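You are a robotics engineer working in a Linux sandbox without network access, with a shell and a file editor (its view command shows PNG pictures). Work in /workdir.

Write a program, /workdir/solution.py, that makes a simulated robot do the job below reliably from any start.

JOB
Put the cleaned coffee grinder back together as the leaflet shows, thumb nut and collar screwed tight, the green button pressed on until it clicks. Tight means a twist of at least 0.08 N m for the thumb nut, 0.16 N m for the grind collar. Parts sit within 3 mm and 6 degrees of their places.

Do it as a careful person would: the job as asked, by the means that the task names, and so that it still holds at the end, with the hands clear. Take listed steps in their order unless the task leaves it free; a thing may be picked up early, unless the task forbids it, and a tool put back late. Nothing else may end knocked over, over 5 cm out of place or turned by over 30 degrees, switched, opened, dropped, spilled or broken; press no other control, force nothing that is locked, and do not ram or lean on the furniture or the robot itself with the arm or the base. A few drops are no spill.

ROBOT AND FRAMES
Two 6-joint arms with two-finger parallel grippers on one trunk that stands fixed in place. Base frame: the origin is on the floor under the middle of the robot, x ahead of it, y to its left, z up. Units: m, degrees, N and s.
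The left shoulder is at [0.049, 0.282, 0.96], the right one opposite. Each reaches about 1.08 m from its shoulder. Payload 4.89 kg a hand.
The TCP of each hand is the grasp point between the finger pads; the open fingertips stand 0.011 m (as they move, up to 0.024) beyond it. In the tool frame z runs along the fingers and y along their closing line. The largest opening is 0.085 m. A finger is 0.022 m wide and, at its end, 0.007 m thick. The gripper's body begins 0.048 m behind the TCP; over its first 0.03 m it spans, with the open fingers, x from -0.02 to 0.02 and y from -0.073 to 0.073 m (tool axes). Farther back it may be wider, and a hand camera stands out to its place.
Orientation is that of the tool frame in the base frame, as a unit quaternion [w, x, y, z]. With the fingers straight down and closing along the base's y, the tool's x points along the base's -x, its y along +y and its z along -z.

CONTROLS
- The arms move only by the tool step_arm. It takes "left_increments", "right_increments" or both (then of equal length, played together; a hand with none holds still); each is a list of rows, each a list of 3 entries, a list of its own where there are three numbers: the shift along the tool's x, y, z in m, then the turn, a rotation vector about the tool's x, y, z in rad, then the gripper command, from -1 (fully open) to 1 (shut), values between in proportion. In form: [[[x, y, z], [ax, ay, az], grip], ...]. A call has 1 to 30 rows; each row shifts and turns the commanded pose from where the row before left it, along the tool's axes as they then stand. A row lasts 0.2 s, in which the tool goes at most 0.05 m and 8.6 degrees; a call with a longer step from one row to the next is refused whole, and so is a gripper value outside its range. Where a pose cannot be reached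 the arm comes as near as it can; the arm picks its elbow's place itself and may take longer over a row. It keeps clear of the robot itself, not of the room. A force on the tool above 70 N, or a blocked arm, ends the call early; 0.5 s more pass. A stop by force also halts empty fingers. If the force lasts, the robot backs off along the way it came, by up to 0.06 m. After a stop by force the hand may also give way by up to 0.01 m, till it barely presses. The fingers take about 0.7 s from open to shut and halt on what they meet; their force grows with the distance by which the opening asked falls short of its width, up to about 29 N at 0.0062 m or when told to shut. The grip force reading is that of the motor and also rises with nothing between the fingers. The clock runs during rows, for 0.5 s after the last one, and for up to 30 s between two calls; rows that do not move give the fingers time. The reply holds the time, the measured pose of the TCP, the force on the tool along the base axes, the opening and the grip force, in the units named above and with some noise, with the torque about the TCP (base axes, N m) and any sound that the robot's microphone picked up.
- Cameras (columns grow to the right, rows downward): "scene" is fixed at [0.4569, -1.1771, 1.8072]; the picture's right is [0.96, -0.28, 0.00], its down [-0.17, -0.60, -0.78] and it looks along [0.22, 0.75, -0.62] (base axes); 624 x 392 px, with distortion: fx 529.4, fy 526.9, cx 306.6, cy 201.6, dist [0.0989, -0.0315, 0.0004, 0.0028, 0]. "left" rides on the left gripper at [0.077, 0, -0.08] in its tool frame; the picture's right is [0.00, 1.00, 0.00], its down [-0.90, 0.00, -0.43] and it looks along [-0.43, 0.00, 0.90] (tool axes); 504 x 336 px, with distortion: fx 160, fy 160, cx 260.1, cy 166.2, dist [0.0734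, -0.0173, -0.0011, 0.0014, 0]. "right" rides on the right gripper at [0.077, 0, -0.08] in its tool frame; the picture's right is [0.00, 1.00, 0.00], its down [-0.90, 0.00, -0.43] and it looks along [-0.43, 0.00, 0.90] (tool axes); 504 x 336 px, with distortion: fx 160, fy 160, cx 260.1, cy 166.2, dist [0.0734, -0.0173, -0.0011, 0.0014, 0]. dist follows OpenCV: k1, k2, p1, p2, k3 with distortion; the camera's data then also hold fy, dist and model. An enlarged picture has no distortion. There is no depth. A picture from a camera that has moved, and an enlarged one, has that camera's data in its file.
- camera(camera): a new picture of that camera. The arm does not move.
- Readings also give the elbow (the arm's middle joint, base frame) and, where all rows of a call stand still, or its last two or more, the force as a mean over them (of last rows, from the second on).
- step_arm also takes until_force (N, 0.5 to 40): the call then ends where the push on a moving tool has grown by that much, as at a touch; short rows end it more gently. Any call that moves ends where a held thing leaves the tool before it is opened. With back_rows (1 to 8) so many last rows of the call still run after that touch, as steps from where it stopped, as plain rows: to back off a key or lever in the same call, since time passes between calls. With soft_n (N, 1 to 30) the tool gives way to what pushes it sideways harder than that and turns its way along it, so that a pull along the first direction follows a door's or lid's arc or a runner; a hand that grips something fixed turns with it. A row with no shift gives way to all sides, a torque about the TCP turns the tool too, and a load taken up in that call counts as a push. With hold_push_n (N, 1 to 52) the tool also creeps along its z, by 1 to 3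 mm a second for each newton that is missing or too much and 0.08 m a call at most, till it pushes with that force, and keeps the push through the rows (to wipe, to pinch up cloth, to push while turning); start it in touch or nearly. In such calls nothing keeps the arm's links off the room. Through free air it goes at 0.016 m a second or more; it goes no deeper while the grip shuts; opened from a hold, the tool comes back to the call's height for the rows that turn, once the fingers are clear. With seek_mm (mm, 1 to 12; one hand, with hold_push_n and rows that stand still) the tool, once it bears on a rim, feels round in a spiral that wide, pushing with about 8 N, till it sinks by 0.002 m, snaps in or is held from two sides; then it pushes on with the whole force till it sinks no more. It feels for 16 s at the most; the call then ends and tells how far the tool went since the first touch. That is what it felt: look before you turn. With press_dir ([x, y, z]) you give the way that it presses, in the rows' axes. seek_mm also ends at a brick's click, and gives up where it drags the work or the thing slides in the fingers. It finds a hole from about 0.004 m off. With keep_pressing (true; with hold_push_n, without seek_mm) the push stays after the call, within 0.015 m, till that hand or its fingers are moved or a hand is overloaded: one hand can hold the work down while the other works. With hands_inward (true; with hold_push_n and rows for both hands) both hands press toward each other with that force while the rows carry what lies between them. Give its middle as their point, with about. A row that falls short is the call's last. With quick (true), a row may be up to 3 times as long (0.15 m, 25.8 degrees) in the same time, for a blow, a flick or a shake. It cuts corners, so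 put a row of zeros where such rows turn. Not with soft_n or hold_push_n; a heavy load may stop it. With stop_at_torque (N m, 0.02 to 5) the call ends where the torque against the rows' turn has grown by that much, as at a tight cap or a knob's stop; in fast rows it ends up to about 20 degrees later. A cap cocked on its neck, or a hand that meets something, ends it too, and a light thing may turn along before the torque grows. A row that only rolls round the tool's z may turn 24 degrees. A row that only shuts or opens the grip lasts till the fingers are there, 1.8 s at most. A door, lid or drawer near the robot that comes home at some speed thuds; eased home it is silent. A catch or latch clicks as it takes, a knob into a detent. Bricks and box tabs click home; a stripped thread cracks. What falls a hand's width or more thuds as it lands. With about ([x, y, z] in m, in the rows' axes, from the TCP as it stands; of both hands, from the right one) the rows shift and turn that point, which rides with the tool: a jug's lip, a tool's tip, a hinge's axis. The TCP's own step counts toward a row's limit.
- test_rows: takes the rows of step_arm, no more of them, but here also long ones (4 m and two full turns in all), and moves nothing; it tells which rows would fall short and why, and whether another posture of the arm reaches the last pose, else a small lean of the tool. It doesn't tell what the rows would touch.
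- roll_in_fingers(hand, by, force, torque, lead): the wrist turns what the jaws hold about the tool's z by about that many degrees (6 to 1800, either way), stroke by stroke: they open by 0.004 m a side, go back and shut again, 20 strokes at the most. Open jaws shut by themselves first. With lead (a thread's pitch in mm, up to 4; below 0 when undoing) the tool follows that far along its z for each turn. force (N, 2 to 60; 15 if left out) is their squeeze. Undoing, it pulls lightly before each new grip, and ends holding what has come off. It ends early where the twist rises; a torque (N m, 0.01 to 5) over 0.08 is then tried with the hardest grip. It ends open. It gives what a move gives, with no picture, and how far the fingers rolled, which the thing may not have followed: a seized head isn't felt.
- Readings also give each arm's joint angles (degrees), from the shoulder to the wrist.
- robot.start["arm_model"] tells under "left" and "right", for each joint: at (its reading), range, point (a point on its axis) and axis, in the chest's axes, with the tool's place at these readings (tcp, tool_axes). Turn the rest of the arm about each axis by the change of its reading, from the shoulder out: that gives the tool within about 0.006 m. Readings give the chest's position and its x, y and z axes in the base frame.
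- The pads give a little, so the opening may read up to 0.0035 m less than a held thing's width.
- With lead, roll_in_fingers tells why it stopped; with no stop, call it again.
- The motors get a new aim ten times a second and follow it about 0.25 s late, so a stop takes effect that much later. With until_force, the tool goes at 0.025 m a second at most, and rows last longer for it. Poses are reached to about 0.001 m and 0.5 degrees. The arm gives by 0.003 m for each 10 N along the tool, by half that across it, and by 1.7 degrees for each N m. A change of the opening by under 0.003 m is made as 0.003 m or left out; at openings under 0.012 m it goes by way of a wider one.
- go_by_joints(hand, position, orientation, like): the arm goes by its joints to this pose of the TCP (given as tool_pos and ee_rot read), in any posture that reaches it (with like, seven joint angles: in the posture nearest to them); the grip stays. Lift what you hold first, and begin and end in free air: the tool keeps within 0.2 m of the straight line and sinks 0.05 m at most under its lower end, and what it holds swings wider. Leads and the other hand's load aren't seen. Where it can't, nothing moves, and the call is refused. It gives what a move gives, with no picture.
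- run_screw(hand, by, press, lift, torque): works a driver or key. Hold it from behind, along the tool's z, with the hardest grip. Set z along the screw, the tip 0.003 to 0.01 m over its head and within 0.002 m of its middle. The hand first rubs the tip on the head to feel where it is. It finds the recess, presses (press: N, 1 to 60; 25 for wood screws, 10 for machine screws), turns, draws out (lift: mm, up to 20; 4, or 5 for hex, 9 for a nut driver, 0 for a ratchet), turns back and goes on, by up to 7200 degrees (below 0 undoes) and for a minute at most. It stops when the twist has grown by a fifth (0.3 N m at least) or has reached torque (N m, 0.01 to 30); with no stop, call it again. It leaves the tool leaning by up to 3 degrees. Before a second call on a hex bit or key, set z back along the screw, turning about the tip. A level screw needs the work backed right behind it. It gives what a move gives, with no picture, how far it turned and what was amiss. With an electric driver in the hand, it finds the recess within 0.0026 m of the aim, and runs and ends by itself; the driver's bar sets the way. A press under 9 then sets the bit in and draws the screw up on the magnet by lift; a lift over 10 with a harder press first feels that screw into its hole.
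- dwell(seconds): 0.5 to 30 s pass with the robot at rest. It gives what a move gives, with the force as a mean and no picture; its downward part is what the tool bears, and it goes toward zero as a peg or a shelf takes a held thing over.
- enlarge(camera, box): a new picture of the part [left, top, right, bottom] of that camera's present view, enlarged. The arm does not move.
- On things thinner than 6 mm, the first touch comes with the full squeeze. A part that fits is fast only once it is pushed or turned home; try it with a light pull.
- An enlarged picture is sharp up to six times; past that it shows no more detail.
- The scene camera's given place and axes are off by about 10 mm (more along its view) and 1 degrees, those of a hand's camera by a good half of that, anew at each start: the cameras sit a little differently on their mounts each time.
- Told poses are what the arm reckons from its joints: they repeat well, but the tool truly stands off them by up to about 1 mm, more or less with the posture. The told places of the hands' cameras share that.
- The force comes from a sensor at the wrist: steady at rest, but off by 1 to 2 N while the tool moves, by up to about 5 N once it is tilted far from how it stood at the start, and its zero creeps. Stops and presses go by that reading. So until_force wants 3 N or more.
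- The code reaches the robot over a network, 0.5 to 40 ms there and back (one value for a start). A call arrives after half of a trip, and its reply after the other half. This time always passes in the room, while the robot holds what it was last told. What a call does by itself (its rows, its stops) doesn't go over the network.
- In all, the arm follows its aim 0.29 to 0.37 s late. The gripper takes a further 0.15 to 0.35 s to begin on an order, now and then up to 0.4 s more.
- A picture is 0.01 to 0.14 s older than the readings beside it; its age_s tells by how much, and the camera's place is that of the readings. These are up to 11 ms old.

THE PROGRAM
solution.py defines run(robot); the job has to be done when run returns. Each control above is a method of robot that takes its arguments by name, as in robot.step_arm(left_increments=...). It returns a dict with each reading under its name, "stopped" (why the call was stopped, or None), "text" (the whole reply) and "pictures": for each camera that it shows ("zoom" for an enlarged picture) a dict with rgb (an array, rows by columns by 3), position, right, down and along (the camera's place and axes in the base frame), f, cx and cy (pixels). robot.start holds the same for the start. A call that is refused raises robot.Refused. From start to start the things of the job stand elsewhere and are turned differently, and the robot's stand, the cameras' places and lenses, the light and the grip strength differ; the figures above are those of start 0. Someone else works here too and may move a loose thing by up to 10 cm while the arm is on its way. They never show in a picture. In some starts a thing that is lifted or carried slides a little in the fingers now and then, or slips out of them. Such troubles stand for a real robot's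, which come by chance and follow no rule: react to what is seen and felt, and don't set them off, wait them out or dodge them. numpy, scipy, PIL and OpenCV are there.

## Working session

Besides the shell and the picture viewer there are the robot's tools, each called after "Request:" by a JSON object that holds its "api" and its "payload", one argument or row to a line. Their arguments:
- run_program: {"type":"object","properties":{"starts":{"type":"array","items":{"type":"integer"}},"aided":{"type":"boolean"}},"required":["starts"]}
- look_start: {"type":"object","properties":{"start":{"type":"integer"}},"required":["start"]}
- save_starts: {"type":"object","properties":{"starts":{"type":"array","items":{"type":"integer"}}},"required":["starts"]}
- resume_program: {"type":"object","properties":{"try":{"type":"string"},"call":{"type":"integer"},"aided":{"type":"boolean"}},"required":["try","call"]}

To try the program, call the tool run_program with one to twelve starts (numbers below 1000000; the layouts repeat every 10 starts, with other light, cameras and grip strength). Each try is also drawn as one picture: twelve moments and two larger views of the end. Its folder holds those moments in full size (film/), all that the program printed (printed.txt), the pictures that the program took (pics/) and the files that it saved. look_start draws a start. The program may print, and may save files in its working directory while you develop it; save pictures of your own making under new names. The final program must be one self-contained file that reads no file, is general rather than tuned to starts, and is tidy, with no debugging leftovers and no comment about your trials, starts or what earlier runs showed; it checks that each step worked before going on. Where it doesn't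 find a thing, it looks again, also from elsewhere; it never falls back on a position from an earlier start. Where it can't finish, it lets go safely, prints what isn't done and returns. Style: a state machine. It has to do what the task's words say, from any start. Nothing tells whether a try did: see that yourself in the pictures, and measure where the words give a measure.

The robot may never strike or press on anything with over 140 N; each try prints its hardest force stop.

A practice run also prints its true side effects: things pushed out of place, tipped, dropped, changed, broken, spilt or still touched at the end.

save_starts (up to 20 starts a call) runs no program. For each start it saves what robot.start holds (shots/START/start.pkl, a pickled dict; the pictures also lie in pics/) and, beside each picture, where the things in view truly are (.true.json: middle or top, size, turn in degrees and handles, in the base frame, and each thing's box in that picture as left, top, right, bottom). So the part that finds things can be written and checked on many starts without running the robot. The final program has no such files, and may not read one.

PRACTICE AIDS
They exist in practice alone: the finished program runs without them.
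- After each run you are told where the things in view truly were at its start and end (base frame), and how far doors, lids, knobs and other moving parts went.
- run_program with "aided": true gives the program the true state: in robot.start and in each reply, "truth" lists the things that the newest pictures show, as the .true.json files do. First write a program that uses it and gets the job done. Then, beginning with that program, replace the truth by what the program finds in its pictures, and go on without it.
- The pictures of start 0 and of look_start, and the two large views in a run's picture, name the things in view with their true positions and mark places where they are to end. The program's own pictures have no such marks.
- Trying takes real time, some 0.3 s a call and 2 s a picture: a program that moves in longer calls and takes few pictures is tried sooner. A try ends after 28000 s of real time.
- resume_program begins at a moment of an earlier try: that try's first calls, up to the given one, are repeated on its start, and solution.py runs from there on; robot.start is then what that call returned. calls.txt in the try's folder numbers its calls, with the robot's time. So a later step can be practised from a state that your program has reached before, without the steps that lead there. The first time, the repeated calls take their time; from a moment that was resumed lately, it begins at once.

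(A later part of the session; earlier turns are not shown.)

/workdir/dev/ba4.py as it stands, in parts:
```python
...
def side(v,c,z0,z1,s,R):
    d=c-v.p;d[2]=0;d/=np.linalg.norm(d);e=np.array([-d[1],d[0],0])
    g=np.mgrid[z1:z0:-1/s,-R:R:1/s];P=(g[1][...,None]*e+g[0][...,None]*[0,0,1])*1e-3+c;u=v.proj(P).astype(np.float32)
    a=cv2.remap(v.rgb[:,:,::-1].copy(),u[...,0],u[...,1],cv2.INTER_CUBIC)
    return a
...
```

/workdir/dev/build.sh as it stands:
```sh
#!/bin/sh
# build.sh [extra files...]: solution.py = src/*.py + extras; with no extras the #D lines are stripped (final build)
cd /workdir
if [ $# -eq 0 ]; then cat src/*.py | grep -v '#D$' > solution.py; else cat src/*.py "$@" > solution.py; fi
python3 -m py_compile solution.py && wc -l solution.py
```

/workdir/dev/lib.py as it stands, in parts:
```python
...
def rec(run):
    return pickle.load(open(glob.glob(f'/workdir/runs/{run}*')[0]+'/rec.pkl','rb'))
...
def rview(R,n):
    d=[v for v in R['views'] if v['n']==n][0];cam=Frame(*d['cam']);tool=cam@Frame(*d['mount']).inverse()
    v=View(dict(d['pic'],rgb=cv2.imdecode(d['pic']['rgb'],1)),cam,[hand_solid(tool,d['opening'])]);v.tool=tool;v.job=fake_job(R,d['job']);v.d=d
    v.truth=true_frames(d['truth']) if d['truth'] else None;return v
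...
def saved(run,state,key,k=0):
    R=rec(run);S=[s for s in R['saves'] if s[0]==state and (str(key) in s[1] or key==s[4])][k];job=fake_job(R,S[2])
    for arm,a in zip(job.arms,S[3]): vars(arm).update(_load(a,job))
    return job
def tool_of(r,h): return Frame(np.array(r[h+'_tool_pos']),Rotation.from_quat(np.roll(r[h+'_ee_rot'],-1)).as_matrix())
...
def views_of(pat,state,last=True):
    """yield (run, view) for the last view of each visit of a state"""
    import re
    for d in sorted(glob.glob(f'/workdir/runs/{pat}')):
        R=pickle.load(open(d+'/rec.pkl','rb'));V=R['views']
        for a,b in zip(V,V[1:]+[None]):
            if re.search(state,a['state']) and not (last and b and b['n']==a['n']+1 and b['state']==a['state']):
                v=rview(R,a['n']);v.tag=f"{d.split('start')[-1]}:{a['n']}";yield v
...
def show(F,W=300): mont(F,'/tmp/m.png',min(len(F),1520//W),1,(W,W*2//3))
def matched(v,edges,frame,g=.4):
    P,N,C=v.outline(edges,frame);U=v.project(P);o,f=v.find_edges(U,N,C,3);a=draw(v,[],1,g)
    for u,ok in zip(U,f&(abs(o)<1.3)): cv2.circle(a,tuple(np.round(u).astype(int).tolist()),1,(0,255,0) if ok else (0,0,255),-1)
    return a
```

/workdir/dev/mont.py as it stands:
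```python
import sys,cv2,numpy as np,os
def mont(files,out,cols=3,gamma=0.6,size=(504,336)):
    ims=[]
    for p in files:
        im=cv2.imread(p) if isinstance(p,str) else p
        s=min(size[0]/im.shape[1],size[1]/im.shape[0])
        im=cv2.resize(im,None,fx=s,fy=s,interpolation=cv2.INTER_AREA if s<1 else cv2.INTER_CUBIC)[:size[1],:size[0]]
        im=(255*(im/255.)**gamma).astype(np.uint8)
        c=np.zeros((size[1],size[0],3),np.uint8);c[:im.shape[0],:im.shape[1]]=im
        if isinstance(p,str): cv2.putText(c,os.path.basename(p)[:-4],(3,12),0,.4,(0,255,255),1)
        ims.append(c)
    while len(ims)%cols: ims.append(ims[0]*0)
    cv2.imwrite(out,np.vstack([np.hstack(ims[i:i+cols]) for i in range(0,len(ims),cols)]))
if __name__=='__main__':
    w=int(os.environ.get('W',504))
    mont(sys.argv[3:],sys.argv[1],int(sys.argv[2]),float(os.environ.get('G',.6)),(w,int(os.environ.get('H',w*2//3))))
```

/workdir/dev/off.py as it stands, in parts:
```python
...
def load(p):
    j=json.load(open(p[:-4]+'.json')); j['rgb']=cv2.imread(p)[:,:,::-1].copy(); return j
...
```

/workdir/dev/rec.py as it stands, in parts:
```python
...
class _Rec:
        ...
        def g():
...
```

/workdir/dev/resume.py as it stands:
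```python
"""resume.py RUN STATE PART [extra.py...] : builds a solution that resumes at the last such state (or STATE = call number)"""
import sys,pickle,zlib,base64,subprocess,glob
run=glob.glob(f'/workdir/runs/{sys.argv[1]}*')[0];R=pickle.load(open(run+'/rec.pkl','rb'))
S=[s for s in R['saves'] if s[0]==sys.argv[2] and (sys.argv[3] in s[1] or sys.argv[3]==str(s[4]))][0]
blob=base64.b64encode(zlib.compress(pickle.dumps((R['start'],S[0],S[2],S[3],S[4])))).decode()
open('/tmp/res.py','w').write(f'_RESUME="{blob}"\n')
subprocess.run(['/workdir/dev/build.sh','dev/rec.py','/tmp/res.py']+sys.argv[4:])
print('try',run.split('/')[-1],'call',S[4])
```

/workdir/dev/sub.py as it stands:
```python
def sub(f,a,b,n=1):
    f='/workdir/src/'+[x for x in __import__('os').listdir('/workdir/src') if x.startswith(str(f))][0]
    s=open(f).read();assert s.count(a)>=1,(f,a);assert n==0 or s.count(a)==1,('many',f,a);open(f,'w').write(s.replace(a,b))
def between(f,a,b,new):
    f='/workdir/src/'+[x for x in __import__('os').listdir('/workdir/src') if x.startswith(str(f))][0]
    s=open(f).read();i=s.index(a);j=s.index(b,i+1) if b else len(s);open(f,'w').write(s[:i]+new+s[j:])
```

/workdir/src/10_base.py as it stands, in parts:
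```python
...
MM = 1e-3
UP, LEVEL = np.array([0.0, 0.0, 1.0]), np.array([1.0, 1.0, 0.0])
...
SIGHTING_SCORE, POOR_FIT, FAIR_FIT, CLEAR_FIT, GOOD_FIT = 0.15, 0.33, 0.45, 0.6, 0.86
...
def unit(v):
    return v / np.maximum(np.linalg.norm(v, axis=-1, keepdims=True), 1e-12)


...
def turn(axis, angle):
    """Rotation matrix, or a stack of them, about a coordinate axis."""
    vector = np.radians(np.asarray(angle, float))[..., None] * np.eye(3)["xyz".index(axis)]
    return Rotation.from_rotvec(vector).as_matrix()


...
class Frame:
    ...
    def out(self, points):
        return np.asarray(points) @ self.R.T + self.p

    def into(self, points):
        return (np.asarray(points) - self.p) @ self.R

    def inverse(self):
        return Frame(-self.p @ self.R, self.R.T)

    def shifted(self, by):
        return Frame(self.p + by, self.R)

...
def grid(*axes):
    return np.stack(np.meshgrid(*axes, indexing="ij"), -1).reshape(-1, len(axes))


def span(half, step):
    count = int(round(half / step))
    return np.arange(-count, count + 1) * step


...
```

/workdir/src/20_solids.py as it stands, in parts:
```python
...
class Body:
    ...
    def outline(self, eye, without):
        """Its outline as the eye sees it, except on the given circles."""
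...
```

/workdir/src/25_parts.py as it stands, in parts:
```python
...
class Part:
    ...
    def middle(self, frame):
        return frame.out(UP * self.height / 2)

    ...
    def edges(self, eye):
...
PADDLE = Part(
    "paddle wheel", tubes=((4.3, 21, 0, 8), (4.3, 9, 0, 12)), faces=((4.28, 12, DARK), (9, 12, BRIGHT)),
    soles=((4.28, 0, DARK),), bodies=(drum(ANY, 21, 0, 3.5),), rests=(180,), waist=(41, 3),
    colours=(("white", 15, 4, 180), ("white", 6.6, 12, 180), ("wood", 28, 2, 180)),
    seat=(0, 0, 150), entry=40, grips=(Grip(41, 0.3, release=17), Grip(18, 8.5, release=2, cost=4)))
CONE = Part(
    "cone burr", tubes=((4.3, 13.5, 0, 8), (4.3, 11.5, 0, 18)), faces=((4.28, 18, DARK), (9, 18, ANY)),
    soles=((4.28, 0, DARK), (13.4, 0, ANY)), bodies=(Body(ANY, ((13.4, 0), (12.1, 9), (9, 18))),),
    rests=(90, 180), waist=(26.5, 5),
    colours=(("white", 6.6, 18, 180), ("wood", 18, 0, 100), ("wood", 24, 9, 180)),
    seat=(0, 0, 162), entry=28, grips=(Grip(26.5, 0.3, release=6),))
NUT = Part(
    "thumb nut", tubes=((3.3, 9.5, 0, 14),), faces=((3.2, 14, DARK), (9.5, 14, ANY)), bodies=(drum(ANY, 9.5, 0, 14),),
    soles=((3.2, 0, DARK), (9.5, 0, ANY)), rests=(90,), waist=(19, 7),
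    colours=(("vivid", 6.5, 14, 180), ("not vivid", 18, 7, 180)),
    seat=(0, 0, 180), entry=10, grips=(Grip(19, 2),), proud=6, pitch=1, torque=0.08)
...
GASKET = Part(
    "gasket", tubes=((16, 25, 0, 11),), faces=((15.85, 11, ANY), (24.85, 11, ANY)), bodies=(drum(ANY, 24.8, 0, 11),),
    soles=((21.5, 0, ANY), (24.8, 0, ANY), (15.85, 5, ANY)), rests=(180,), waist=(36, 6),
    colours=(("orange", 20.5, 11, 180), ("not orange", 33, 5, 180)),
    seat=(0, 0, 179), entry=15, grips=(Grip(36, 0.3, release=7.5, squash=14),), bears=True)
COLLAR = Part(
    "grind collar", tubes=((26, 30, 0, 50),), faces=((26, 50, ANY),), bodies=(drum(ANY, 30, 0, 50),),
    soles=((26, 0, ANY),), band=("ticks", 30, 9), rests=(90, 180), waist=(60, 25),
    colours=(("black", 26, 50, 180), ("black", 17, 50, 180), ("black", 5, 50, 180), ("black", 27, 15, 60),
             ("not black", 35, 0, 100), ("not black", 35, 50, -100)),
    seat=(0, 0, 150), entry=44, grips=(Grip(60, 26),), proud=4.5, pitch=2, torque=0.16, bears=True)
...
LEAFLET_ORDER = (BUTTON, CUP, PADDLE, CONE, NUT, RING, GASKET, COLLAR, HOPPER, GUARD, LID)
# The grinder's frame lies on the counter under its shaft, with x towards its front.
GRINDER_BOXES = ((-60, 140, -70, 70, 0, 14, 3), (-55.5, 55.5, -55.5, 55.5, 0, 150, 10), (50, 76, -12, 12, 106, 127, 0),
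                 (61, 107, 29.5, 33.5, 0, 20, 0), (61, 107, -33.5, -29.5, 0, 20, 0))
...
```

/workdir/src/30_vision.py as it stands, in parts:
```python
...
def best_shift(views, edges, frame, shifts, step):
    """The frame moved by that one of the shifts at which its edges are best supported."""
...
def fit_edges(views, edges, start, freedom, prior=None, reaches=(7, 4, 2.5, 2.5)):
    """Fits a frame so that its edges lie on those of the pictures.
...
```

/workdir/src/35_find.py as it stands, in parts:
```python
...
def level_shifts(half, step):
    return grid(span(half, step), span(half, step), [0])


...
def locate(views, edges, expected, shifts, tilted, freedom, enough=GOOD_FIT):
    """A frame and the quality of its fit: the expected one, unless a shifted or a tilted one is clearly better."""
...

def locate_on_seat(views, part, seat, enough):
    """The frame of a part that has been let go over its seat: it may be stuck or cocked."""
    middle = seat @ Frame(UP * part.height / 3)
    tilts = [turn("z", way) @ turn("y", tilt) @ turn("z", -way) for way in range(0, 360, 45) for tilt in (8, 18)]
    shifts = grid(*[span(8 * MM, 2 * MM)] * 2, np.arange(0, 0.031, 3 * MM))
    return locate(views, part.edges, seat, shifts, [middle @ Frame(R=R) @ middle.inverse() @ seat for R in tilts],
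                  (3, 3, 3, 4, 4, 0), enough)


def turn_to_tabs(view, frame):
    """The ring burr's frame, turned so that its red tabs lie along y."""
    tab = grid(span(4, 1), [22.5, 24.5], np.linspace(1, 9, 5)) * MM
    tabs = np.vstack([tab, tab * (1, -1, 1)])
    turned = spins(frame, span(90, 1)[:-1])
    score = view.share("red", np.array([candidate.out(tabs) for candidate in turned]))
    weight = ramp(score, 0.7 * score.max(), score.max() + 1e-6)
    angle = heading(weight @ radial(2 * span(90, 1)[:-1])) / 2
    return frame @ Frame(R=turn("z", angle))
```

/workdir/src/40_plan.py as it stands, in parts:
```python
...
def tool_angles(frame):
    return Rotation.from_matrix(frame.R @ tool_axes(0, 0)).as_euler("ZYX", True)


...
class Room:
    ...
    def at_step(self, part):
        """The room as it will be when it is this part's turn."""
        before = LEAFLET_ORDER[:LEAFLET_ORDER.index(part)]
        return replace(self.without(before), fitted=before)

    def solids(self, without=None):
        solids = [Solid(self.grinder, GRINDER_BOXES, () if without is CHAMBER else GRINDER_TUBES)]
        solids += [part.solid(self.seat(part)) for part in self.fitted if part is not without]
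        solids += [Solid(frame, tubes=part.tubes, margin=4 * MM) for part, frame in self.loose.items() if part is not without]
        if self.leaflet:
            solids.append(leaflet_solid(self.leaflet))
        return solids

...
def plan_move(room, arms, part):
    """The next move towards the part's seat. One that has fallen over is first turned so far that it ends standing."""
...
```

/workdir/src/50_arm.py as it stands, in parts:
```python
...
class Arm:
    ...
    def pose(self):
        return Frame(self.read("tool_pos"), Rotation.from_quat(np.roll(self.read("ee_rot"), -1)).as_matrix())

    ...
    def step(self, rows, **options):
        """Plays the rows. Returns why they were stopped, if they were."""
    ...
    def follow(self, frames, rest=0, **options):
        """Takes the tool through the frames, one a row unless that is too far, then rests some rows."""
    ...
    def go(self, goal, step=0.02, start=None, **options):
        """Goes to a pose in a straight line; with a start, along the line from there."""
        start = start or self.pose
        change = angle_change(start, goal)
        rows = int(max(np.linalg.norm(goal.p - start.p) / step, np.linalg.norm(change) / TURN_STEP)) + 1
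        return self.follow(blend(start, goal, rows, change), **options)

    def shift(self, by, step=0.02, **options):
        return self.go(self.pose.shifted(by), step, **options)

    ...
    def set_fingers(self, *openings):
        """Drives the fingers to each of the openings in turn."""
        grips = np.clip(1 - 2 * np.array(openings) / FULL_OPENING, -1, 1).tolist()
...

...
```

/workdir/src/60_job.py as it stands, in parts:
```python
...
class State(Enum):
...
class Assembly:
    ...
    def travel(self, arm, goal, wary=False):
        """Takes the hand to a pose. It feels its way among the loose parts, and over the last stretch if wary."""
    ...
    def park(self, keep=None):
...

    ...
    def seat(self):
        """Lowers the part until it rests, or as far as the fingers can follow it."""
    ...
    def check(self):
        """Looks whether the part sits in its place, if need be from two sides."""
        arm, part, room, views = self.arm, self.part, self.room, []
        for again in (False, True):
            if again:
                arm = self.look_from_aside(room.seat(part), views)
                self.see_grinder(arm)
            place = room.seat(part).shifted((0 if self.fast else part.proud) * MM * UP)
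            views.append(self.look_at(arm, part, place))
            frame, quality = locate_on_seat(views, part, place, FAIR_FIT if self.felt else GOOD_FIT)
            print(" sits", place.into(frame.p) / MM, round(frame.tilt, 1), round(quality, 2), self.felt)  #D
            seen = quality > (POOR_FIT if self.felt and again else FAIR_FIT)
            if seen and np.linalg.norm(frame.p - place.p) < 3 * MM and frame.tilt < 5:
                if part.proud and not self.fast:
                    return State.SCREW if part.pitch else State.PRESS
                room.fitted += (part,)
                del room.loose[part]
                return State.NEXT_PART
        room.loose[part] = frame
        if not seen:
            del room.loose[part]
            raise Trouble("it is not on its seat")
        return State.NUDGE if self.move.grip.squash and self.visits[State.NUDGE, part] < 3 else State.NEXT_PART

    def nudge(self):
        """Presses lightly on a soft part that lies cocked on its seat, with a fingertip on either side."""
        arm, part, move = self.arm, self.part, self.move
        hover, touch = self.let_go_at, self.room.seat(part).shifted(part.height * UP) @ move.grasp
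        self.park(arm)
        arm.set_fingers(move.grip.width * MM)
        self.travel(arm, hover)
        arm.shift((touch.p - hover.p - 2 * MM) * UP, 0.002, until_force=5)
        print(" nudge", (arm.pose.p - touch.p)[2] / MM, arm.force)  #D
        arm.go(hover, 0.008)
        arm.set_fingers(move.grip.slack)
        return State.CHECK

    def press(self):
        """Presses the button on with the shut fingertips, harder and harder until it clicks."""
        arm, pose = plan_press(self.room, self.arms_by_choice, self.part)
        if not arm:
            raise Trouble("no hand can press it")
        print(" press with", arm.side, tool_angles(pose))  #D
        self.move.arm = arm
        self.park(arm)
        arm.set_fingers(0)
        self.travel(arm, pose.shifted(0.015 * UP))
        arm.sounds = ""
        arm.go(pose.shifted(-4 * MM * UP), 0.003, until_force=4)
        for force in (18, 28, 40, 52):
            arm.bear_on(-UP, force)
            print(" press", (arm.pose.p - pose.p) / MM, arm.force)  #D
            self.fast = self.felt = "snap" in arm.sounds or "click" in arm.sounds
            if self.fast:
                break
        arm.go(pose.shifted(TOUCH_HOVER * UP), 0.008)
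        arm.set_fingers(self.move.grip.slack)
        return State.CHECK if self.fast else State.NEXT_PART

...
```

```bash
cd /workdir && cat > dev/t_gask.py <<'E'
from lib import *
for d in sorted(sum([glob.glob('/workdir/runs/'+p) for p in sys.argv[1:]],[])):
    R=pickle.load(open(d+'/rec.pkl','rb'));L=R['log'];T={}
    for i,e in enumerate(L):
        T.update({t['name']:t for t in e['reply'].get('truth') or []})
        if e['state']=='seat:gasket' and e['call']=='step_arm':
            h='left' if 'left_increments' in e['args'] else 'right';out=[]
            for k in (i-1,i,i+1,i+2):
                r=L[k]['reply'];T.update({t['name']:t for t in r.get('truth') or []});g=T.get('gasket');rb=T.get('ring burr')
                if g and rb and h+'_tool_pos' in r:
                    tl=tool_of(r,h);ya=turn('z',tool_angles(tl)[0])
                    out.append(f"{r[h+'_grip_width']*1000:.1f}/{r[h+'_grasp_force']:.0f} t{g['tilt']} "+','.join(f'{x:.0f}' for x in (np.array(g['centre'])-rb['centre'])@ya/MM))
            print(d[14:],f'{tool_angles(tl)[1]:.0f}',' | '.join(out[:3]))
E
cd dev && python3 t_gask.py '03[4-9]_*' '04*'
```

```text
034_start60 -0 35.7/4 t0 -1,-0,41 | 40.8/11 t0 0,0,22 | 58.8/0 t0 0,0,13
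034_start61 20 36.4/3 t1 0,0,41 | 42.8/22 t1 0,0,22 | 59.2/0 t9 2,-1,16
034_start61 -10 36.0/3 t1 -1,-0,41 | 34.8/0 t10 -1,4,17 | 59.2/0 t8 -0,3,16
034_start62 40 36.7/3 t0 1,-1,41 | 36.7/3 t0 -1,-1,23 | 59.5/0 t0 -1,-1,13
034_start63 20 36.4/3 t0 0,0,41 | 38.0/3 t0 0,0,22 | 59.3/0 t7 1,-0,16
034_start64 -0 35.1/3 t0 0,0,41 | 35.1/3 t0 0,0,23 | 59.3/0 t0 0,0,13
034_start66 10 35.9/4 t0 0,0,41 | 42.1/16 t0 0,0,22 | 59.1/0 t10 0,-5,16
034_start67 42 35.7/3 t2 0,0,43 | 35.7/3 t2 1,-1,22 | 59.5/0 t0 1,-1,13
034_start69 0 35.9/3 t0 -0,1,42 | 35.9/3 t0 -1,1,23 | 59.5/0 t0 -1,1,13
035_start73 20 36.3/3 t0 0,1,40 | 45.1/30 t1 -1,1,22 | 58.8/0 t0 0,0,13
035_start74 1 35.7/3 t0 0,0,41 | 35.7/3 t0 0,0,22 | 59.6/0 t0 0,0,13
035_start75 40 36.9/2 t0 0,0,41 | 36.9/2 t0 1,-0,22 | 59.7/0 t11 5,-1,17
035_start77 40 36.9/3 t0 1,1,42 | 36.9/2 t0 0,0,23 | 59.7/0 t0 0,0,13
035_start79 -0 36.9/2 t0 -0,2,41 | 41.2/11 t0 -1,1,22 | 59.2/0 t0 -0,1,13
036_start70 0 36.3/4 t0 0,0,40 | 42.0/16 t0 -1,-1,22 | 59.2/0 t0 -1,-0,13
037_start72 41 35.7/3 t0 0,0,41 | 44.8/25 t1 1,1,22 | 59.7/0 t0 1,0,13
038_start71 20 34.6/3 t0 -1,1,41 | 34.6/4 t0 -1,-1,23 | 59.7/0 t0 0,0,13
039_start78 0 35.6/4 t0 0,-1,41 | 35.6/4 t0 0,0,22 | 59.1/0 t0 0,0,13
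040_start83 20 36.3/4 t0 -1,1,41 | 45.2/30 t3 1,1,22 | 59.1/0 t8 2,0,16
041_start84 0 35.5/4 t0 0,0,41 | 35.5/5 t0 0,0,22 | 59.7/0 t0 0,0,13
042_start90 -1 35.2/4 t0 0,0,42 | 35.2/4 t0 -1,-1,23 | 58.8/0 t0 0,0,13
042_start91 20 35.9/3 t0 0,0,41 | 42.4/18 t2 2,-1,22 | 58.9/0 t10 4,-1,16
042_start93 20 36.5/2 t0 0,0,41 | 38.8/3 t0 0,0,22 | 59.7/0 t6 0,1,16
042_start94 2 35.3/4 t2 -2,-1,42 | 35.3/3 t2 -2,-1,23 | 58.8/0 t9 -3,-1,16
042_start95 40 36.4/3 t2 0,1,43 | 36.4/3 t2 1,-0,23 | 59.2/0 t0 0,0,13
042_start96 10 35.5/3 t0 0,0,41 | 35.5/4 t0 0,0,22 | 59.2/0 t0 0,0,13
042_start97 37 36.3/3 t3 1,1,43 | 40.0/8 t4 0,0,22 | 59.2/0 t0 0,0,13
042_start98 -1 36.3/3 t0 -1,0,41 | 38.0/6 t0 0,0,22 | 59.2/0 t0 0,0,13
042_start99 -0 36.8/3 t0 -1,-1,42 | 36.8/3 t0 0,0,22 | 59.5/0 t0 0,0,13
```

```bash
cd /workdir
cat > dev/x_nudge.py <<'E'
def _HOOK(job):
    arm,part,room=job.arm,job.part,job.room
    def tell(tag):
        g=job.robot.truth['gasket'];r=job.robot.truth['ring burr']
        print('\nT',tag,(arm.pose.p-touch.p)/MM,arm.force,arm.opening,'tilt',g['tilt'],(np.array(g['centre'])-r['centre'])/MM)
    move=job.move
    hover,touch=job.let_go_at,room.seat(part).shifted(part.height*UP)@move.grasp
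    f=room.loose[part];off=(part.middle(f)-room.seat(part).p)*LEVEL;u=-unit(f.R[:,2]*LEVEL)
    print('off',off/MM,'u',u)
    job.park(arm);arm.set_fingers(move.grip.width*MM);job.travel(arm,hover.shifted(off));tell('hover')
    arm.shift((touch.p-hover.p-2*MM)*UP,.002,until_force=3);tell('touch')
    start=arm.pose
    arm.follow([start.shifted(-MM*UP)],rest=1);tell('press')
    for k in range(7):
        arm.step([[(u@arm.pose.R*MM).tolist(),[0,0,0],arm.grip]]+[[[0,0,0],[0,0,0],arm.grip]]);tell(k)
    arm.go(hover,.008);tell('up')
E
python3 dev/resume.py 042_start91 nudge 263 dev/x_nudge.py
```

```text
2188 solution.py
try 042_start91 call 263
```

Request:
{"api": "resume_program", "payload": {
  "try": "042_start91",
  "call": 263,
  "aided": true
}}

```text
start 91: the program ran to its end; ended at 573 s after 13 calls; force stops 0; side effects: none; picture: runs/043_start91/film.png
truly, at the start (base frame, m): grinder body middle [0.789, -0.059, 0.917], turned -92.0 degrees; paddle wheel middle [0.82, 0.122, 0.828], turned -105.0 degrees; cone burr middle [0.684, 0.214, 0.831], turned 55.0 degrees; ring burr middle [0.744, 0.42, 0.835], turned 85.0 degrees; gasket middle [0.901, 0.197, 0.827], turned -33.0 degrees; bean hopper middle [0.731, -0.256, 0.864], turned 176.0 degrees; finger guard middle [0.996, 0.195, 0.849], turned 63.0 degrees; hopper lid middle [0.705, -0.476, 0.836], turned 166.0 degrees; grounds cup middle [0.964, 0.103, 0.857], turned -73.0 degrees; thumb nut middle [0.765, -0.368, 0.829], turned 34.0 degrees; grind collar middle [0.77, 0.286, 0.847], turned -44.0 degrees; start button middle [0.863, 0.32, 0.829], turned -4.0 degrees
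truly, at the end (base frame, m): grinder body middle [0.789, -0.059, 0.917], turned -92.0 degrees; paddle wheel middle [0.829, -0.06, 0.978], turned -110.0 degrees; cone burr middle [0.829, -0.061, 0.993], turned 56.0 degrees; ring burr middle [0.829, -0.061, 0.993], turned 88.0 degrees; gasket middle [0.829, -0.06, 1.006], turned -37.0 degrees; bean hopper middle [0.731, -0.256, 0.864], turned 176.0 degrees; finger guard middle [0.996, 0.195, 0.849], turned 63.0 degrees; hopper lid middle [0.705, -0.476, 0.836], turned 166.0 degrees; grounds cup middle [0.744, -0.057, 0.871], turned -75.0 degrees; thumb nut middle [0.829, -0.06, 1.009], turned 31.0 degrees; grind collar middle [0.77, 0.286, 0.847], turned -44.0 degrees; start button middle [0.706, -0.107, 0.844], turned -6.0 degrees; top plan drawer middle [0.743, -0.017, 0.693], slid to 0.0 (shut 0.0, open 0.306); leaflet middle [0.9, -0.412, 0.955], turned -94.0 degrees
truly, parts that move: top workshop drawer slides from 0 (shut) to 306 (open) mm: 0 at the start, 0 to 0 on the way, 0 at the end; top plan drawer slides from 0 (shut) to 306 (open) mm: 0 at the start, 0 to 0 on the way, 0 at the end; third workshop drawer slides from 0 (shut) to 306 (open) mm: 0 at the start, 0 to 0 on the way, 0 at the end; top guest drawer slides from 0 (shut) to 306 (open) mm: 0 at the start, 0 to 0 on the way, 0 at the end; third plan drawer slides from 0 (shut) to 306 (open) mm: 0 at the start, 0 to 0 on the way, 0 at the end; third guest drawer slides from 0 (shut) to 306 (open) mm: 0 at the start, 0 to 0 on the way, 0 at the end
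last  calls 276 time 572.7 cpu 1
```

```bash
cd /workdir && grep -v '^$' runs/043_*/log.txt | cut -c1-200
```

```text
off [-2.88  3.23  0.  ] u [ 0.48 -0.88 -0.  ]
T hover [-7.17  6.56 15.46] [ 0.15 -0.48 -0.33] 0.0359 tilt 10 [-2.  3. 16.]
   [267] stop: row 10 (left hand): touch
T touch [-7.27  6.56  1.76] [-0.3 -0.1  1. ] 0.0359 tilt 10 [-2.  3. 16.]
T press [-7.37  6.56  1.76] [-0.1 -0.1  2.5] 0.0359 tilt 10 [-2.  3. 16.]
T 0 [-6.87  6.26  1.76] [-0.8  1.   2.5] 0.0359 tilt 10 [-2.  3. 16.]
T 1 [-6.47  5.86  1.56] [-1.3  1.3  2.5] 0.0359 tilt 9 [-3.  2. 16.]
T 2 [-5.77  4.56  1.66] [-1.6  0.7  2.7] 0.0359 tilt 8 [-2.  2. 16.]
T 3 [-5.57  4.26  1.66] [-1.9  1.9  2.6] 0.0359 tilt 8 [-2.  2. 16.]
T 4 [-4.97  2.16  0.26] [-0.5 -0.2  0. ] 0.0359 tilt 0 [ 0.  1. 13.]
T 5 [-4.27  1.26  0.26] [-0.5 -0.1 -0.5] 0.0359 tilt 0 [ 0.  1. 13.]
T 6 [-3.27  0.56  0.16] [-0.7 -0.4 -0.3] 0.0359 tilt 0 [ 0.  1. 13.]
T up [-4.37  4.56 17.16] [-0.3 -0.2 -0.6] 0.0359 tilt 0 [ 0.  1. 13.]
```

```bash
cd /workdir && python3 - <<'E'
import sys;sys.path.insert(0,'dev')
from sub import *
between(60,'    def nudge(self):','    def press(self):','''    def nudge(self):
        """Draws a soft part that lies cocked back over its seat, pressing lightly with a fingertip on either side."""
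        arm, part, move = self.arm, self.part, self.move
        frame, seat = self.room.loose[part], self.room.seat(part)
        astray = (part.middle(frame) - seat.p) * LEVEL
        hover, touch = self.let_go_at.shifted(astray), seat.shifted(part.height * UP) @ move.grasp
        self.park(arm)
        arm.set_fingers(move.grip.width * MM)
        self.travel(arm, hover)
        arm.shift((touch.p - hover.p - 2 * MM) * UP, 0.002, until_force=3)
        start = arm.pose.shifted(-MM * UP)
        arm.go(start.shifted(-astray - 0.02 * frame.R[:, 2] * LEVEL - MM * UP), 0.0007, start, rest=2, until_force=7)
        print(" nudge", (arm.pose.p - start.p) / MM, arm.force)  #D
        arm.shift((hover.p - arm.pose.p) * UP, 0.008)
        arm.set_fingers(move.grip.slack)
        return State.CHECK

''')
sub(60,'self.visits[State.NUDGE, part] < 3','self.visits[State.NUDGE, part] < 6')
E
cat src/30_vision.py; dev/py <<'E'
R=rec('042_start91')
for ns in ((315,),(315,320)):
    V=[rview(R,n) for n in ns];room=V[0].job.room
    for v in V: v.blockers+=room.solids(GASKET)
    seat=room.seat(GASKET)
    f,q=locate_on_seat(V,GASKET,seat,GOOD_FIT);print(seat.into(GASKET.middle(f))/MM,f.tilt,q,seat.into(V[0].d['truth']['gasket']['centre'])/MM)
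    middle = seat @ Frame(UP * GASKET.height / 3)
    tilts = [turn("z", way) @ turn("y", tilt) @ turn("z", -way) for way in range(0, 360, 30) for tilt in (8, 16,24)]
    shifts = grid(*[span(10 * MM, 2 * MM)] * 2, np.arange(0, 0.031, 3 * MM))
    f,q=locate(V, GASKET.edges, seat, shifts, [middle @ Frame(R=R) @ middle.inverse() @ seat for R in tilts],(3, 3, 3, 4, 4, 0), GOOD_FIT);print(seat.into(GASKET.middle(f))/MM,f.tilt,q)
E
```

```text
# ---------------------------------------------------------------- pictures

def told_camera(picture):
    axes = np.array([picture["right"], picture["down"], picture["along"]], float).T
    return Frame(np.array(picture["position"], float), Rotation.from_matrix(axes).as_matrix())


def sample(image, pixels, interpolation=cv2.INTER_LINEAR):
    flat = np.clip(pixels.reshape(-1, 2), -9, 9999).astype(np.float32)
    padded = np.resize(flat, (len(flat) // 1000 + 1, 1000, 2))
    values = cv2.remap(image, padded, None, interpolation, borderMode=cv2.BORDER_REPLICATE)
    return values.reshape(-1, *image.shape[2:])[:len(flat)].reshape(*pixels.shape[:-1], *image.shape[2:])


def ramp(value, none, full):
    return np.clip((value - none) / (full - none), 0, 1)


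def colour_maps(image):
    """Colour classes by two ratios that hardly change with the light."""
    red, green, blue = np.moveaxis(image, -1, 0)
    redness, yellowness = (red - green) / (red + green + 4), (green - blue) / (green + blue + 4)
    grey = ramp(yellowness, 0.26, 0.16) * ramp(np.abs(redness - 0.05), 0.25, 0.15)
    deep = ramp(yellowness, 0.42, 0.54)
    return {"grey": grey,
            "white": grey * ramp(green, 14, 34),
            "black": np.maximum(grey * ramp(green, 70, 30), ramp(red, 16, 8)),
            "wood": ramp(yellowness, 0.16, 0.25) * ramp(yellowness, 0.66, 0.54) * ramp(np.abs(redness - 0.24), 0.2, 0.14),
            "vivid": np.maximum(deep * ramp(redness, 0.02, 0.1), ramp(redness, 0.38, 0.48)),
            "orange": deep * ramp(redness, 0.28, 0.35),
            "red": ramp(redness, 0.4, 0.5) * ramp(yellowness, 0.62, 0.5),
            "green": ramp(redness, -0.08, -0.22),
            "ticks": grey * ramp(green / (cv2.morphologyEx(green, cv2.MORPH_OPEN, np.ones((11, 11))) + 8), 1.5, 2.2)}


def edge_strength(change, contrast):
    return np.where(contrast.any(-1), np.maximum((change * contrast).sum(-1), 0), np.linalg.norm(change, axis=-1))


class View:
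    """A picture, the place of its camera and the solids that hide things in it."""

    def __init__(self, picture, camera, blockers=()):
        self.camera, self.blockers = camera, list(blockers)
        self.focal = np.array([picture["f"], picture.get("fy", picture["f"])])
        self.centre = np.array([picture["cx"], picture["cy"]])
        self.distortion = picture.get("dist", (0.0, 0.0))
        self.image = cv2.GaussianBlur(np.asarray(picture["rgb"], np.float32), (0, 0), 0.8)
        self.size = np.array(self.image.shape[1::-1])
        self.cache = {}

    def project(self, points):
        local = self.camera.into(points)
        flat = local[..., :2] / np.maximum(local[..., 2:], 1e-3)
        square = np.minimum((flat ** 2).sum(-1, keepdims=True), 4)
        return flat * (1 + self.distortion[0] * square + self.distortion[1] * square ** 2) * self.focal + self.centre

    def holds(self, pixels, border=4):
        return ((pixels > border) & (pixels < self.size - 1 - border)).all(-1)

    def pixels_per_metre(self, point):
        return self.focal[0] / max(self.camera.into(point)[2], 0.02)

    def slopes(self, blur):
        """Gradients of the colour's logarithm along the columns and the rows."""
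        if blur not in self.cache:
            soft = cv2.GaussianBlur(np.log(self.image + 8), (0, 0), blur)
            self.cache[blur] = [cv2.Sobel(soft, -1, a, 1 - a) * blur / 8 for a in (1, 0)]
        return self.cache[blur]

    def colour(self, name):
        """How much each pixel has the named colour, from 0 to 1."""
        if name.startswith("not "):
            return 1 - self.colour(name[4:])
        if name not in self.cache:
            self.cache.update(colour_maps(self.image))
        return self.cache[name]

    def share(self, name, points):
        """How much of each set of points in the picture shows the colour; 0 where most lie outside."""
        pixels = self.project(points)
        inside = self.holds(pixels, 0)
        return (sample(self.colour(name), pixels) * inside).sum(-1) / np.maximum(inside.sum(-1), 0.6 * inside.shape[-1])

    def outline(self, edges, frame):
        """The edge samples in sight: their points, their normals in the picture, their contrast."""
        eye = frame.into(self.camera.p)
        rows = edges(eye)
        across = unit(np.cross(rows[:, TANGENT], rows[:, POINT] - eye))
        across *= np.sign((across * rows[:, OUTWARD]).sum(1))[:, None]
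        points = frame.out(rows[:, POINT] + across * rows[:, FILLET, None])
        pixels = self.project(points)
        along = unit(self.project(points + 1e-4 * rows[:, TANGENT] @ frame.R.T) - pixels)
        normal = np.stack([along[:, 1], -along[:, 0]], 1)
        normal *= np.sign((normal * (self.project(points + 1e-4 * across @ frame.R.T) - pixels)).sum(1))[:, None]
        seen = self.holds(pixels) & ~hidden(points, self.camera.p, self.blockers)
        return points[seen], normal[seen], rows[seen, CONTRAST]

    def edge_support(self, edges, frame, shifts, blur):
        """For each shift of the frame and each edge sample, how well the picture's slopes agree (up to 1)."""
        points, normal, contrast = self.outline(edges, frame)
        if not len(points):
            return np.zeros((len(shifts), 0))
        pixels = self.project(points + shifts[:, None])
        dx, dy = (sample(slope, pixels) for slope in self.slopes(blur))
        outward = dx * normal[:, :1] + dy * normal[:, 1:]
        agreement = (outward ** 2).sum(-1) / ((dx ** 2 + dy ** 2).sum(-1) + 1e-9)
        strength = edge_strength(outward, contrast)
        return (2 * agreement - 1) * strength / (strength + 0.08)

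    def find_edges(self, pixels, normal, contrast, reach):
        """The offset of the best edge along each normal, and whether there is one."""
        offsets = span(reach + 1.5, 0.5)
        colours = sample(self.image, pixels[:, None] + normal[:, None] * offsets[:, None], cv2.INTER_CUBIC)
        change, offsets = colours[:, 4:] - colours[:, :-4], offsets[3:-3]
        strength = edge_strength(change, contrast[:, None])
        before, here, after = strength[:, :-2], strength[:, 1:-1], strength[:, 2:]
        peaks = here * (here >= before) * (here > after)
        best = np.arange(len(here)), (peaks / (1 + (offsets / reach) ** 2)).argmax(1)
        between = (before[best] - after[best]) / np.minimum(before[best] - 2 * here[best] + after[best], -1e-6)
        return offsets[best[1]] + 0.25 * np.clip(between, -1, 1), peaks[best] > 2.5


def best_shift(views, edges, frame, shifts, step):
    """The frame moved by that one of the shifts at which its edges are best supported."""
    support = []
    for view in views:
        blur = max(1, round(0.6 * step * view.pixels_per_metre(frame.p)))
        support.append(view.edge_support(edges, frame, shifts, blur))
    support = np.hstack(support)
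    score = support.sum(1) / max(support.shape[1], 20)
    return frame.shifted(shifts[score.argmax()]), float(score.max())


def fit_edges(views, edges, start, freedom, prior=None, reaches=(7, 4, 2.5, 2.5)):
    """Fits a frame so that its edges lie on those of the pictures.

    `freedom` holds how far it may plausibly be from the prior: three shifts (mm) and three
    turns (degrees). Returns the frame and the share of the edge samples that were matched.
    """
    prior, freedom = prior or start, np.array(freedom, float)
    free = freedom > 0
    change = np.r_[(start.p - prior.p) / MM, np.degrees(Rotation.from_matrix(start.R @ prior.R.T).as_rotvec())]

    def misses(values):
        change[free] = values
        frame = prior.nudged(change)
        return np.concatenate([((view.project(frame.out(local)) - pixels) * normal).sum(1)
                               for view, local, pixels, normal in matches])

    for reach in reaches:
        frame, matches, total = prior.nudged(change), [], 0
        for view in views:
            points, normal, contrast = view.outline(edges, frame)
            if len(points):
                pixels = view.project(points)
                offset, found = view.find_edges(pixels, normal, contrast, reach)
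                pixels = pixels + normal * offset[:, None]
                matches.append((view, frame.into(points[found]), pixels[found], normal[found]))
                total += len(points)
        if sum(len(match[1]) for match in matches) < 12:
            return start, 0.0
        tolerance = np.concatenate([np.full(len(local), max(1, MODEL_ERROR * view.pixels_per_metre(frame.out(local[0]))))
                                    for view, local, _, _ in matches])
        for width in (reach / 2, reach / 4):
            weight = 3 / np.sqrt(1 + (misses(change[free]) / width) ** 2) / reach / tolerance
            result = least_squares(lambda x: np.r_[misses(x) * weight, x / freedom[free]], change[free], method="lm")
            left_over = misses(result.x)
    return prior.nudged(change), float((np.abs(left_over) < tolerance).sum() / total)


def calibrate_on_fingers(pictures, nominal, opening):
    """The camera's true frame in the tool frame, and the quality of that fit."""
    views = [View(picture, nominal) for picture in pictures]
    rows = pad_edges(opening)
    tool = Frame()
    for half, step in ((24 * MM, 1.5 * MM), (2.5 * MM, 0.5 * MM)):
        tool, _ = best_shift(views, lambda eye: rows, tool, grid(*[span(half, step)] * 3), step)
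    tool, quality = fit_edges(views, lambda eye: rows, tool, (9, 9, 9, 1, 1, 1), reaches=(9, 7, 5, 4, 2.5, 2.5))
    return tool.inverse() @ nominal, quality
[0.19 0.14 5.05] 1.9090959104164224e-06 0.32242990654205606 [-2.85 -6.51  9.64]
[-2.45 -6.54  9.59] 22.84862229941747 0.9819819819819819
[-0.29 -0.04  4.92] 1.9090959104164224e-06 0.2945205479452055 [-2.85 -6.51  9.64]
[-2.87 -6.46  9.19] 22.887246315237473 0.9819819819819819
```

```bash
cd /workdir && python3 - <<'E'
import sys;sys.path.insert(0,'dev')
from sub import *
between(35,'def locate_on_seat(','def turn_to_tabs','''def tilted_frames(part, frame, tilts, step):
    """The part's frame tilted about its middle, to all sides in steps of about so many degrees."""
    middle = Frame(part.middle(frame))
    return [middle @ Frame(R=turn("z", way) @ turn("y", tilt) @ turn("z", -way)) @ middle.inverse() @ frame
            for tilt in tilts for way in np.linspace(0, 360, int(360 * np.sin(np.radians(tilt)) / step) + 2)[1:]]


def locate_on_seat(views, part, seat, enough):
    """The frame of a part that has been let go over its seat: it may be stuck or cocked."""
    shifts = grid(*[span(10 * MM, 2 * MM)] * 2, np.arange(0, 0.031, 3 * MM))
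    return locate(views, part.edges, seat, shifts, tilted_frames(part, seat, (8, 16, 24), 9), (3, 3, 3, 4, 4, 0), enough)


def locate_perched(views, part, seat):
    """The frame of a part that has tumbled beside its seat and lies there any way up, and the quality of that fit."""
    step = part.extent / 5
    shifts = grid(*[span(0.025, step)] * 2, np.arange(min(CAP_HEIGHT - part.seat[2], 0) * MM, 0.035, step))
    rough = [best_shift(views, part.edges, start, shifts, step) for start in tilted_frames(part, seat, range(0, 181, 20), 20)]
    fits = [fit_edges(views, part.edges, start, (4, 4, 4, 12, 12, 12), reaches=(12, 9, 7, 5, 3, 3))
            for start, _ in sorted(rough, key=lambda candidate: -candidate[1])[:8]]
    return max(fits, key=lambda fit: fit[1])


''')
sub(25,'GRINDER_BOXES = (','CAP_HEIGHT = 150\nGRINDER_BOXES = (')
E
grep -n "_FIT\b.*=\|SUPPORT.*=" src/10_base.py; dev/py <<'E'
R=rec('042_start91')
V=[rview(R,n) for n in (315,320)];room=V[0].job.room
for v in V: v.blockers+=room.solids(GASKET)
seat=room.seat(GASKET);t=time.time()
f,q=locate_on_seat(V,GASKET,seat,GOOD_FIT);print(seat.into(GASKET.middle(f))/MM,f.tilt,q,time.time()-t,len(tilted_frames(GASKET,seat,(8,16,24),9)))
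R=rec('042_start92')
V=[rview(R,n) for n in (94,99)];room=V[1].job.room
for v in V: v.blockers+=room.solids(PADDLE)
seat=room.seat(PADDLE);t=time.time()
f,q=locate_perched(V,PADDLE,seat);print(seat.into(PADDLE.middle(f))/MM,f.tilt,q,seat.into(V[0].d['truth']['paddle wheel']['centre'])/MM,time.time()-t)
show([matched(v,PADDLE.edges,f) for v in V],500)
job=saved('042_start92','recover',99);job.room.loose[PADDLE]=f;t=time.time()
m=plan_move(job.room,job.arms,PADDLE);print(m.cost,m.grip,m.spot and m.spot.tilt,time.time()-t)
E
```

```text
22:SIGHTING_SCORE, POOR_FIT, FAIR_FIT, CLEAR_FIT, GOOD_FIT = 0.15, 0.33, 0.45, 0.6, 0.86
23:FAIR_SUPPORT, CLEAR_SUPPORT = 0.27, 0.5
[-2.88 -6.46  9.19] 22.862071129660034 0.9752252252252253 3.766000509262085 35
[-8.21 -9.6  21.41] 97.73442145088272 0.6730769230769231 [-7.98 -9.56 20.36] 8.229867219924927
9.405797650987878 Grip(width=41, height=np.float64(6.404963045975089), offset=0, release=0, squash=0, cost=np.float64(0.0), lean=np.float64(-110.0), drop=0) 97.73442145088272 8.42244553565979
```

```bash
cd /workdir && dev/py <<'E'
def test(V,part,room,tag):
    for v in V: v.blockers=v.blockers[:1]+room.solids(part)
    seat=room.seat(part);t=time.time();f,q=locate_perched(V,part,seat);s=best_shift(V,part.edges,f,level_shifts(0,MM),.5*MM)[1]
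    n=[len(v.outline(part.edges,f)[0])/len(part.edges(f.into(v.camera.p))) for v in V]
    print(tag,part.name,seat.into(part.middle(f))/MM,f'{f.tilt:.0f} q {q:.2f} s {s:.2f}',np.array(n),round(time.time()-t),flush=True)
R=rec('042_start92');V=[rview(R,n) for n in (94,99)];test(V,PADDLE,V[1].job.room,'true')
test(V,CONE,V[1].job.room,'false2');test(V,NUT,V[1].job.room,'false2')
R=rec('042_start91');V=[rview(R,n) for n in (315,320)];test(V,GASKET,V[1].job.room,'true');test(V,COLLAR,V[1].job.room,'false2')
for v in views_of('042_start90','^check'):
    k=LEAFLET_ORDER.index(v.job.part)
    if 0<k<10:
        room=v.job.room.at_step(LEAFLET_ORDER[k+1]);test([v],LEAFLET_ORDER[k+1],room,'false1')
E
```

```text
true paddle wheel [-8.21 -9.6  21.41] 98 q 0.67 s 0.57 [0.98 0.8 ] 9
false2 cone burr [ -8.99 -11.88   9.91] 95 q 0.52 s 0.37 [0.95 0.88] 40
false2 thumb nut [ -9.66 -11.82  -9.22] 86 q 0.58 s 0.36 [1.   0.67] 173
true gasket [-3.14 -6.37  9.18] 23 q 0.98 s 0.74 [1. 1.] 12
false2 grind collar [-7.07  5.86 25.23] 60 q 0.42 s 0.12 [0.81 0.8 ] 4
false1 paddle wheel [-20.74 -28.98   6.  ] 0 q 0.00 s 0.00 [0.] 1
false1 cone burr [ 8.04 -3.44 20.41] 38 q 0.65 s 0.32 [0.98] 18
false1 thumb nut [  8.93  11.68 -18.02] 62 q 0.68 s 0.47 [0.2] 81
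false1 ring burr [-18.42 -29.31  15.99] 76 q 0.53 s 0.31 [0.58] 4
false1 ring burr [-12.76 -17.19  40.55] 0 q 0.59 s 0.31 [0.85] 5
false1 gasket [ 19.31 -17.22 -20.6 ] 36 q 0.45 s 0.39 [0.46] 6
false1 grind collar [-15.81 -17.63  31.8 ] 107 q 0.67 s 0.55 [0.8] 2
false1 bean hopper [-17.53 -23.14  71.34] 75 q 0.74 s 0.19 [0.26] 2
false1 bean hopper [ 7.18 21.65 70.51] 56 q 0.65 s 0.23 [0.23] 2
false1 finger guard [ -0.08   6.2  -13.46] 139 q 1.00 s 0.76 [0.31] 6
false1 hopper lid [22.18  2.53 24.55] 82 q 0.43 s 0.11 [0.8] 2
```

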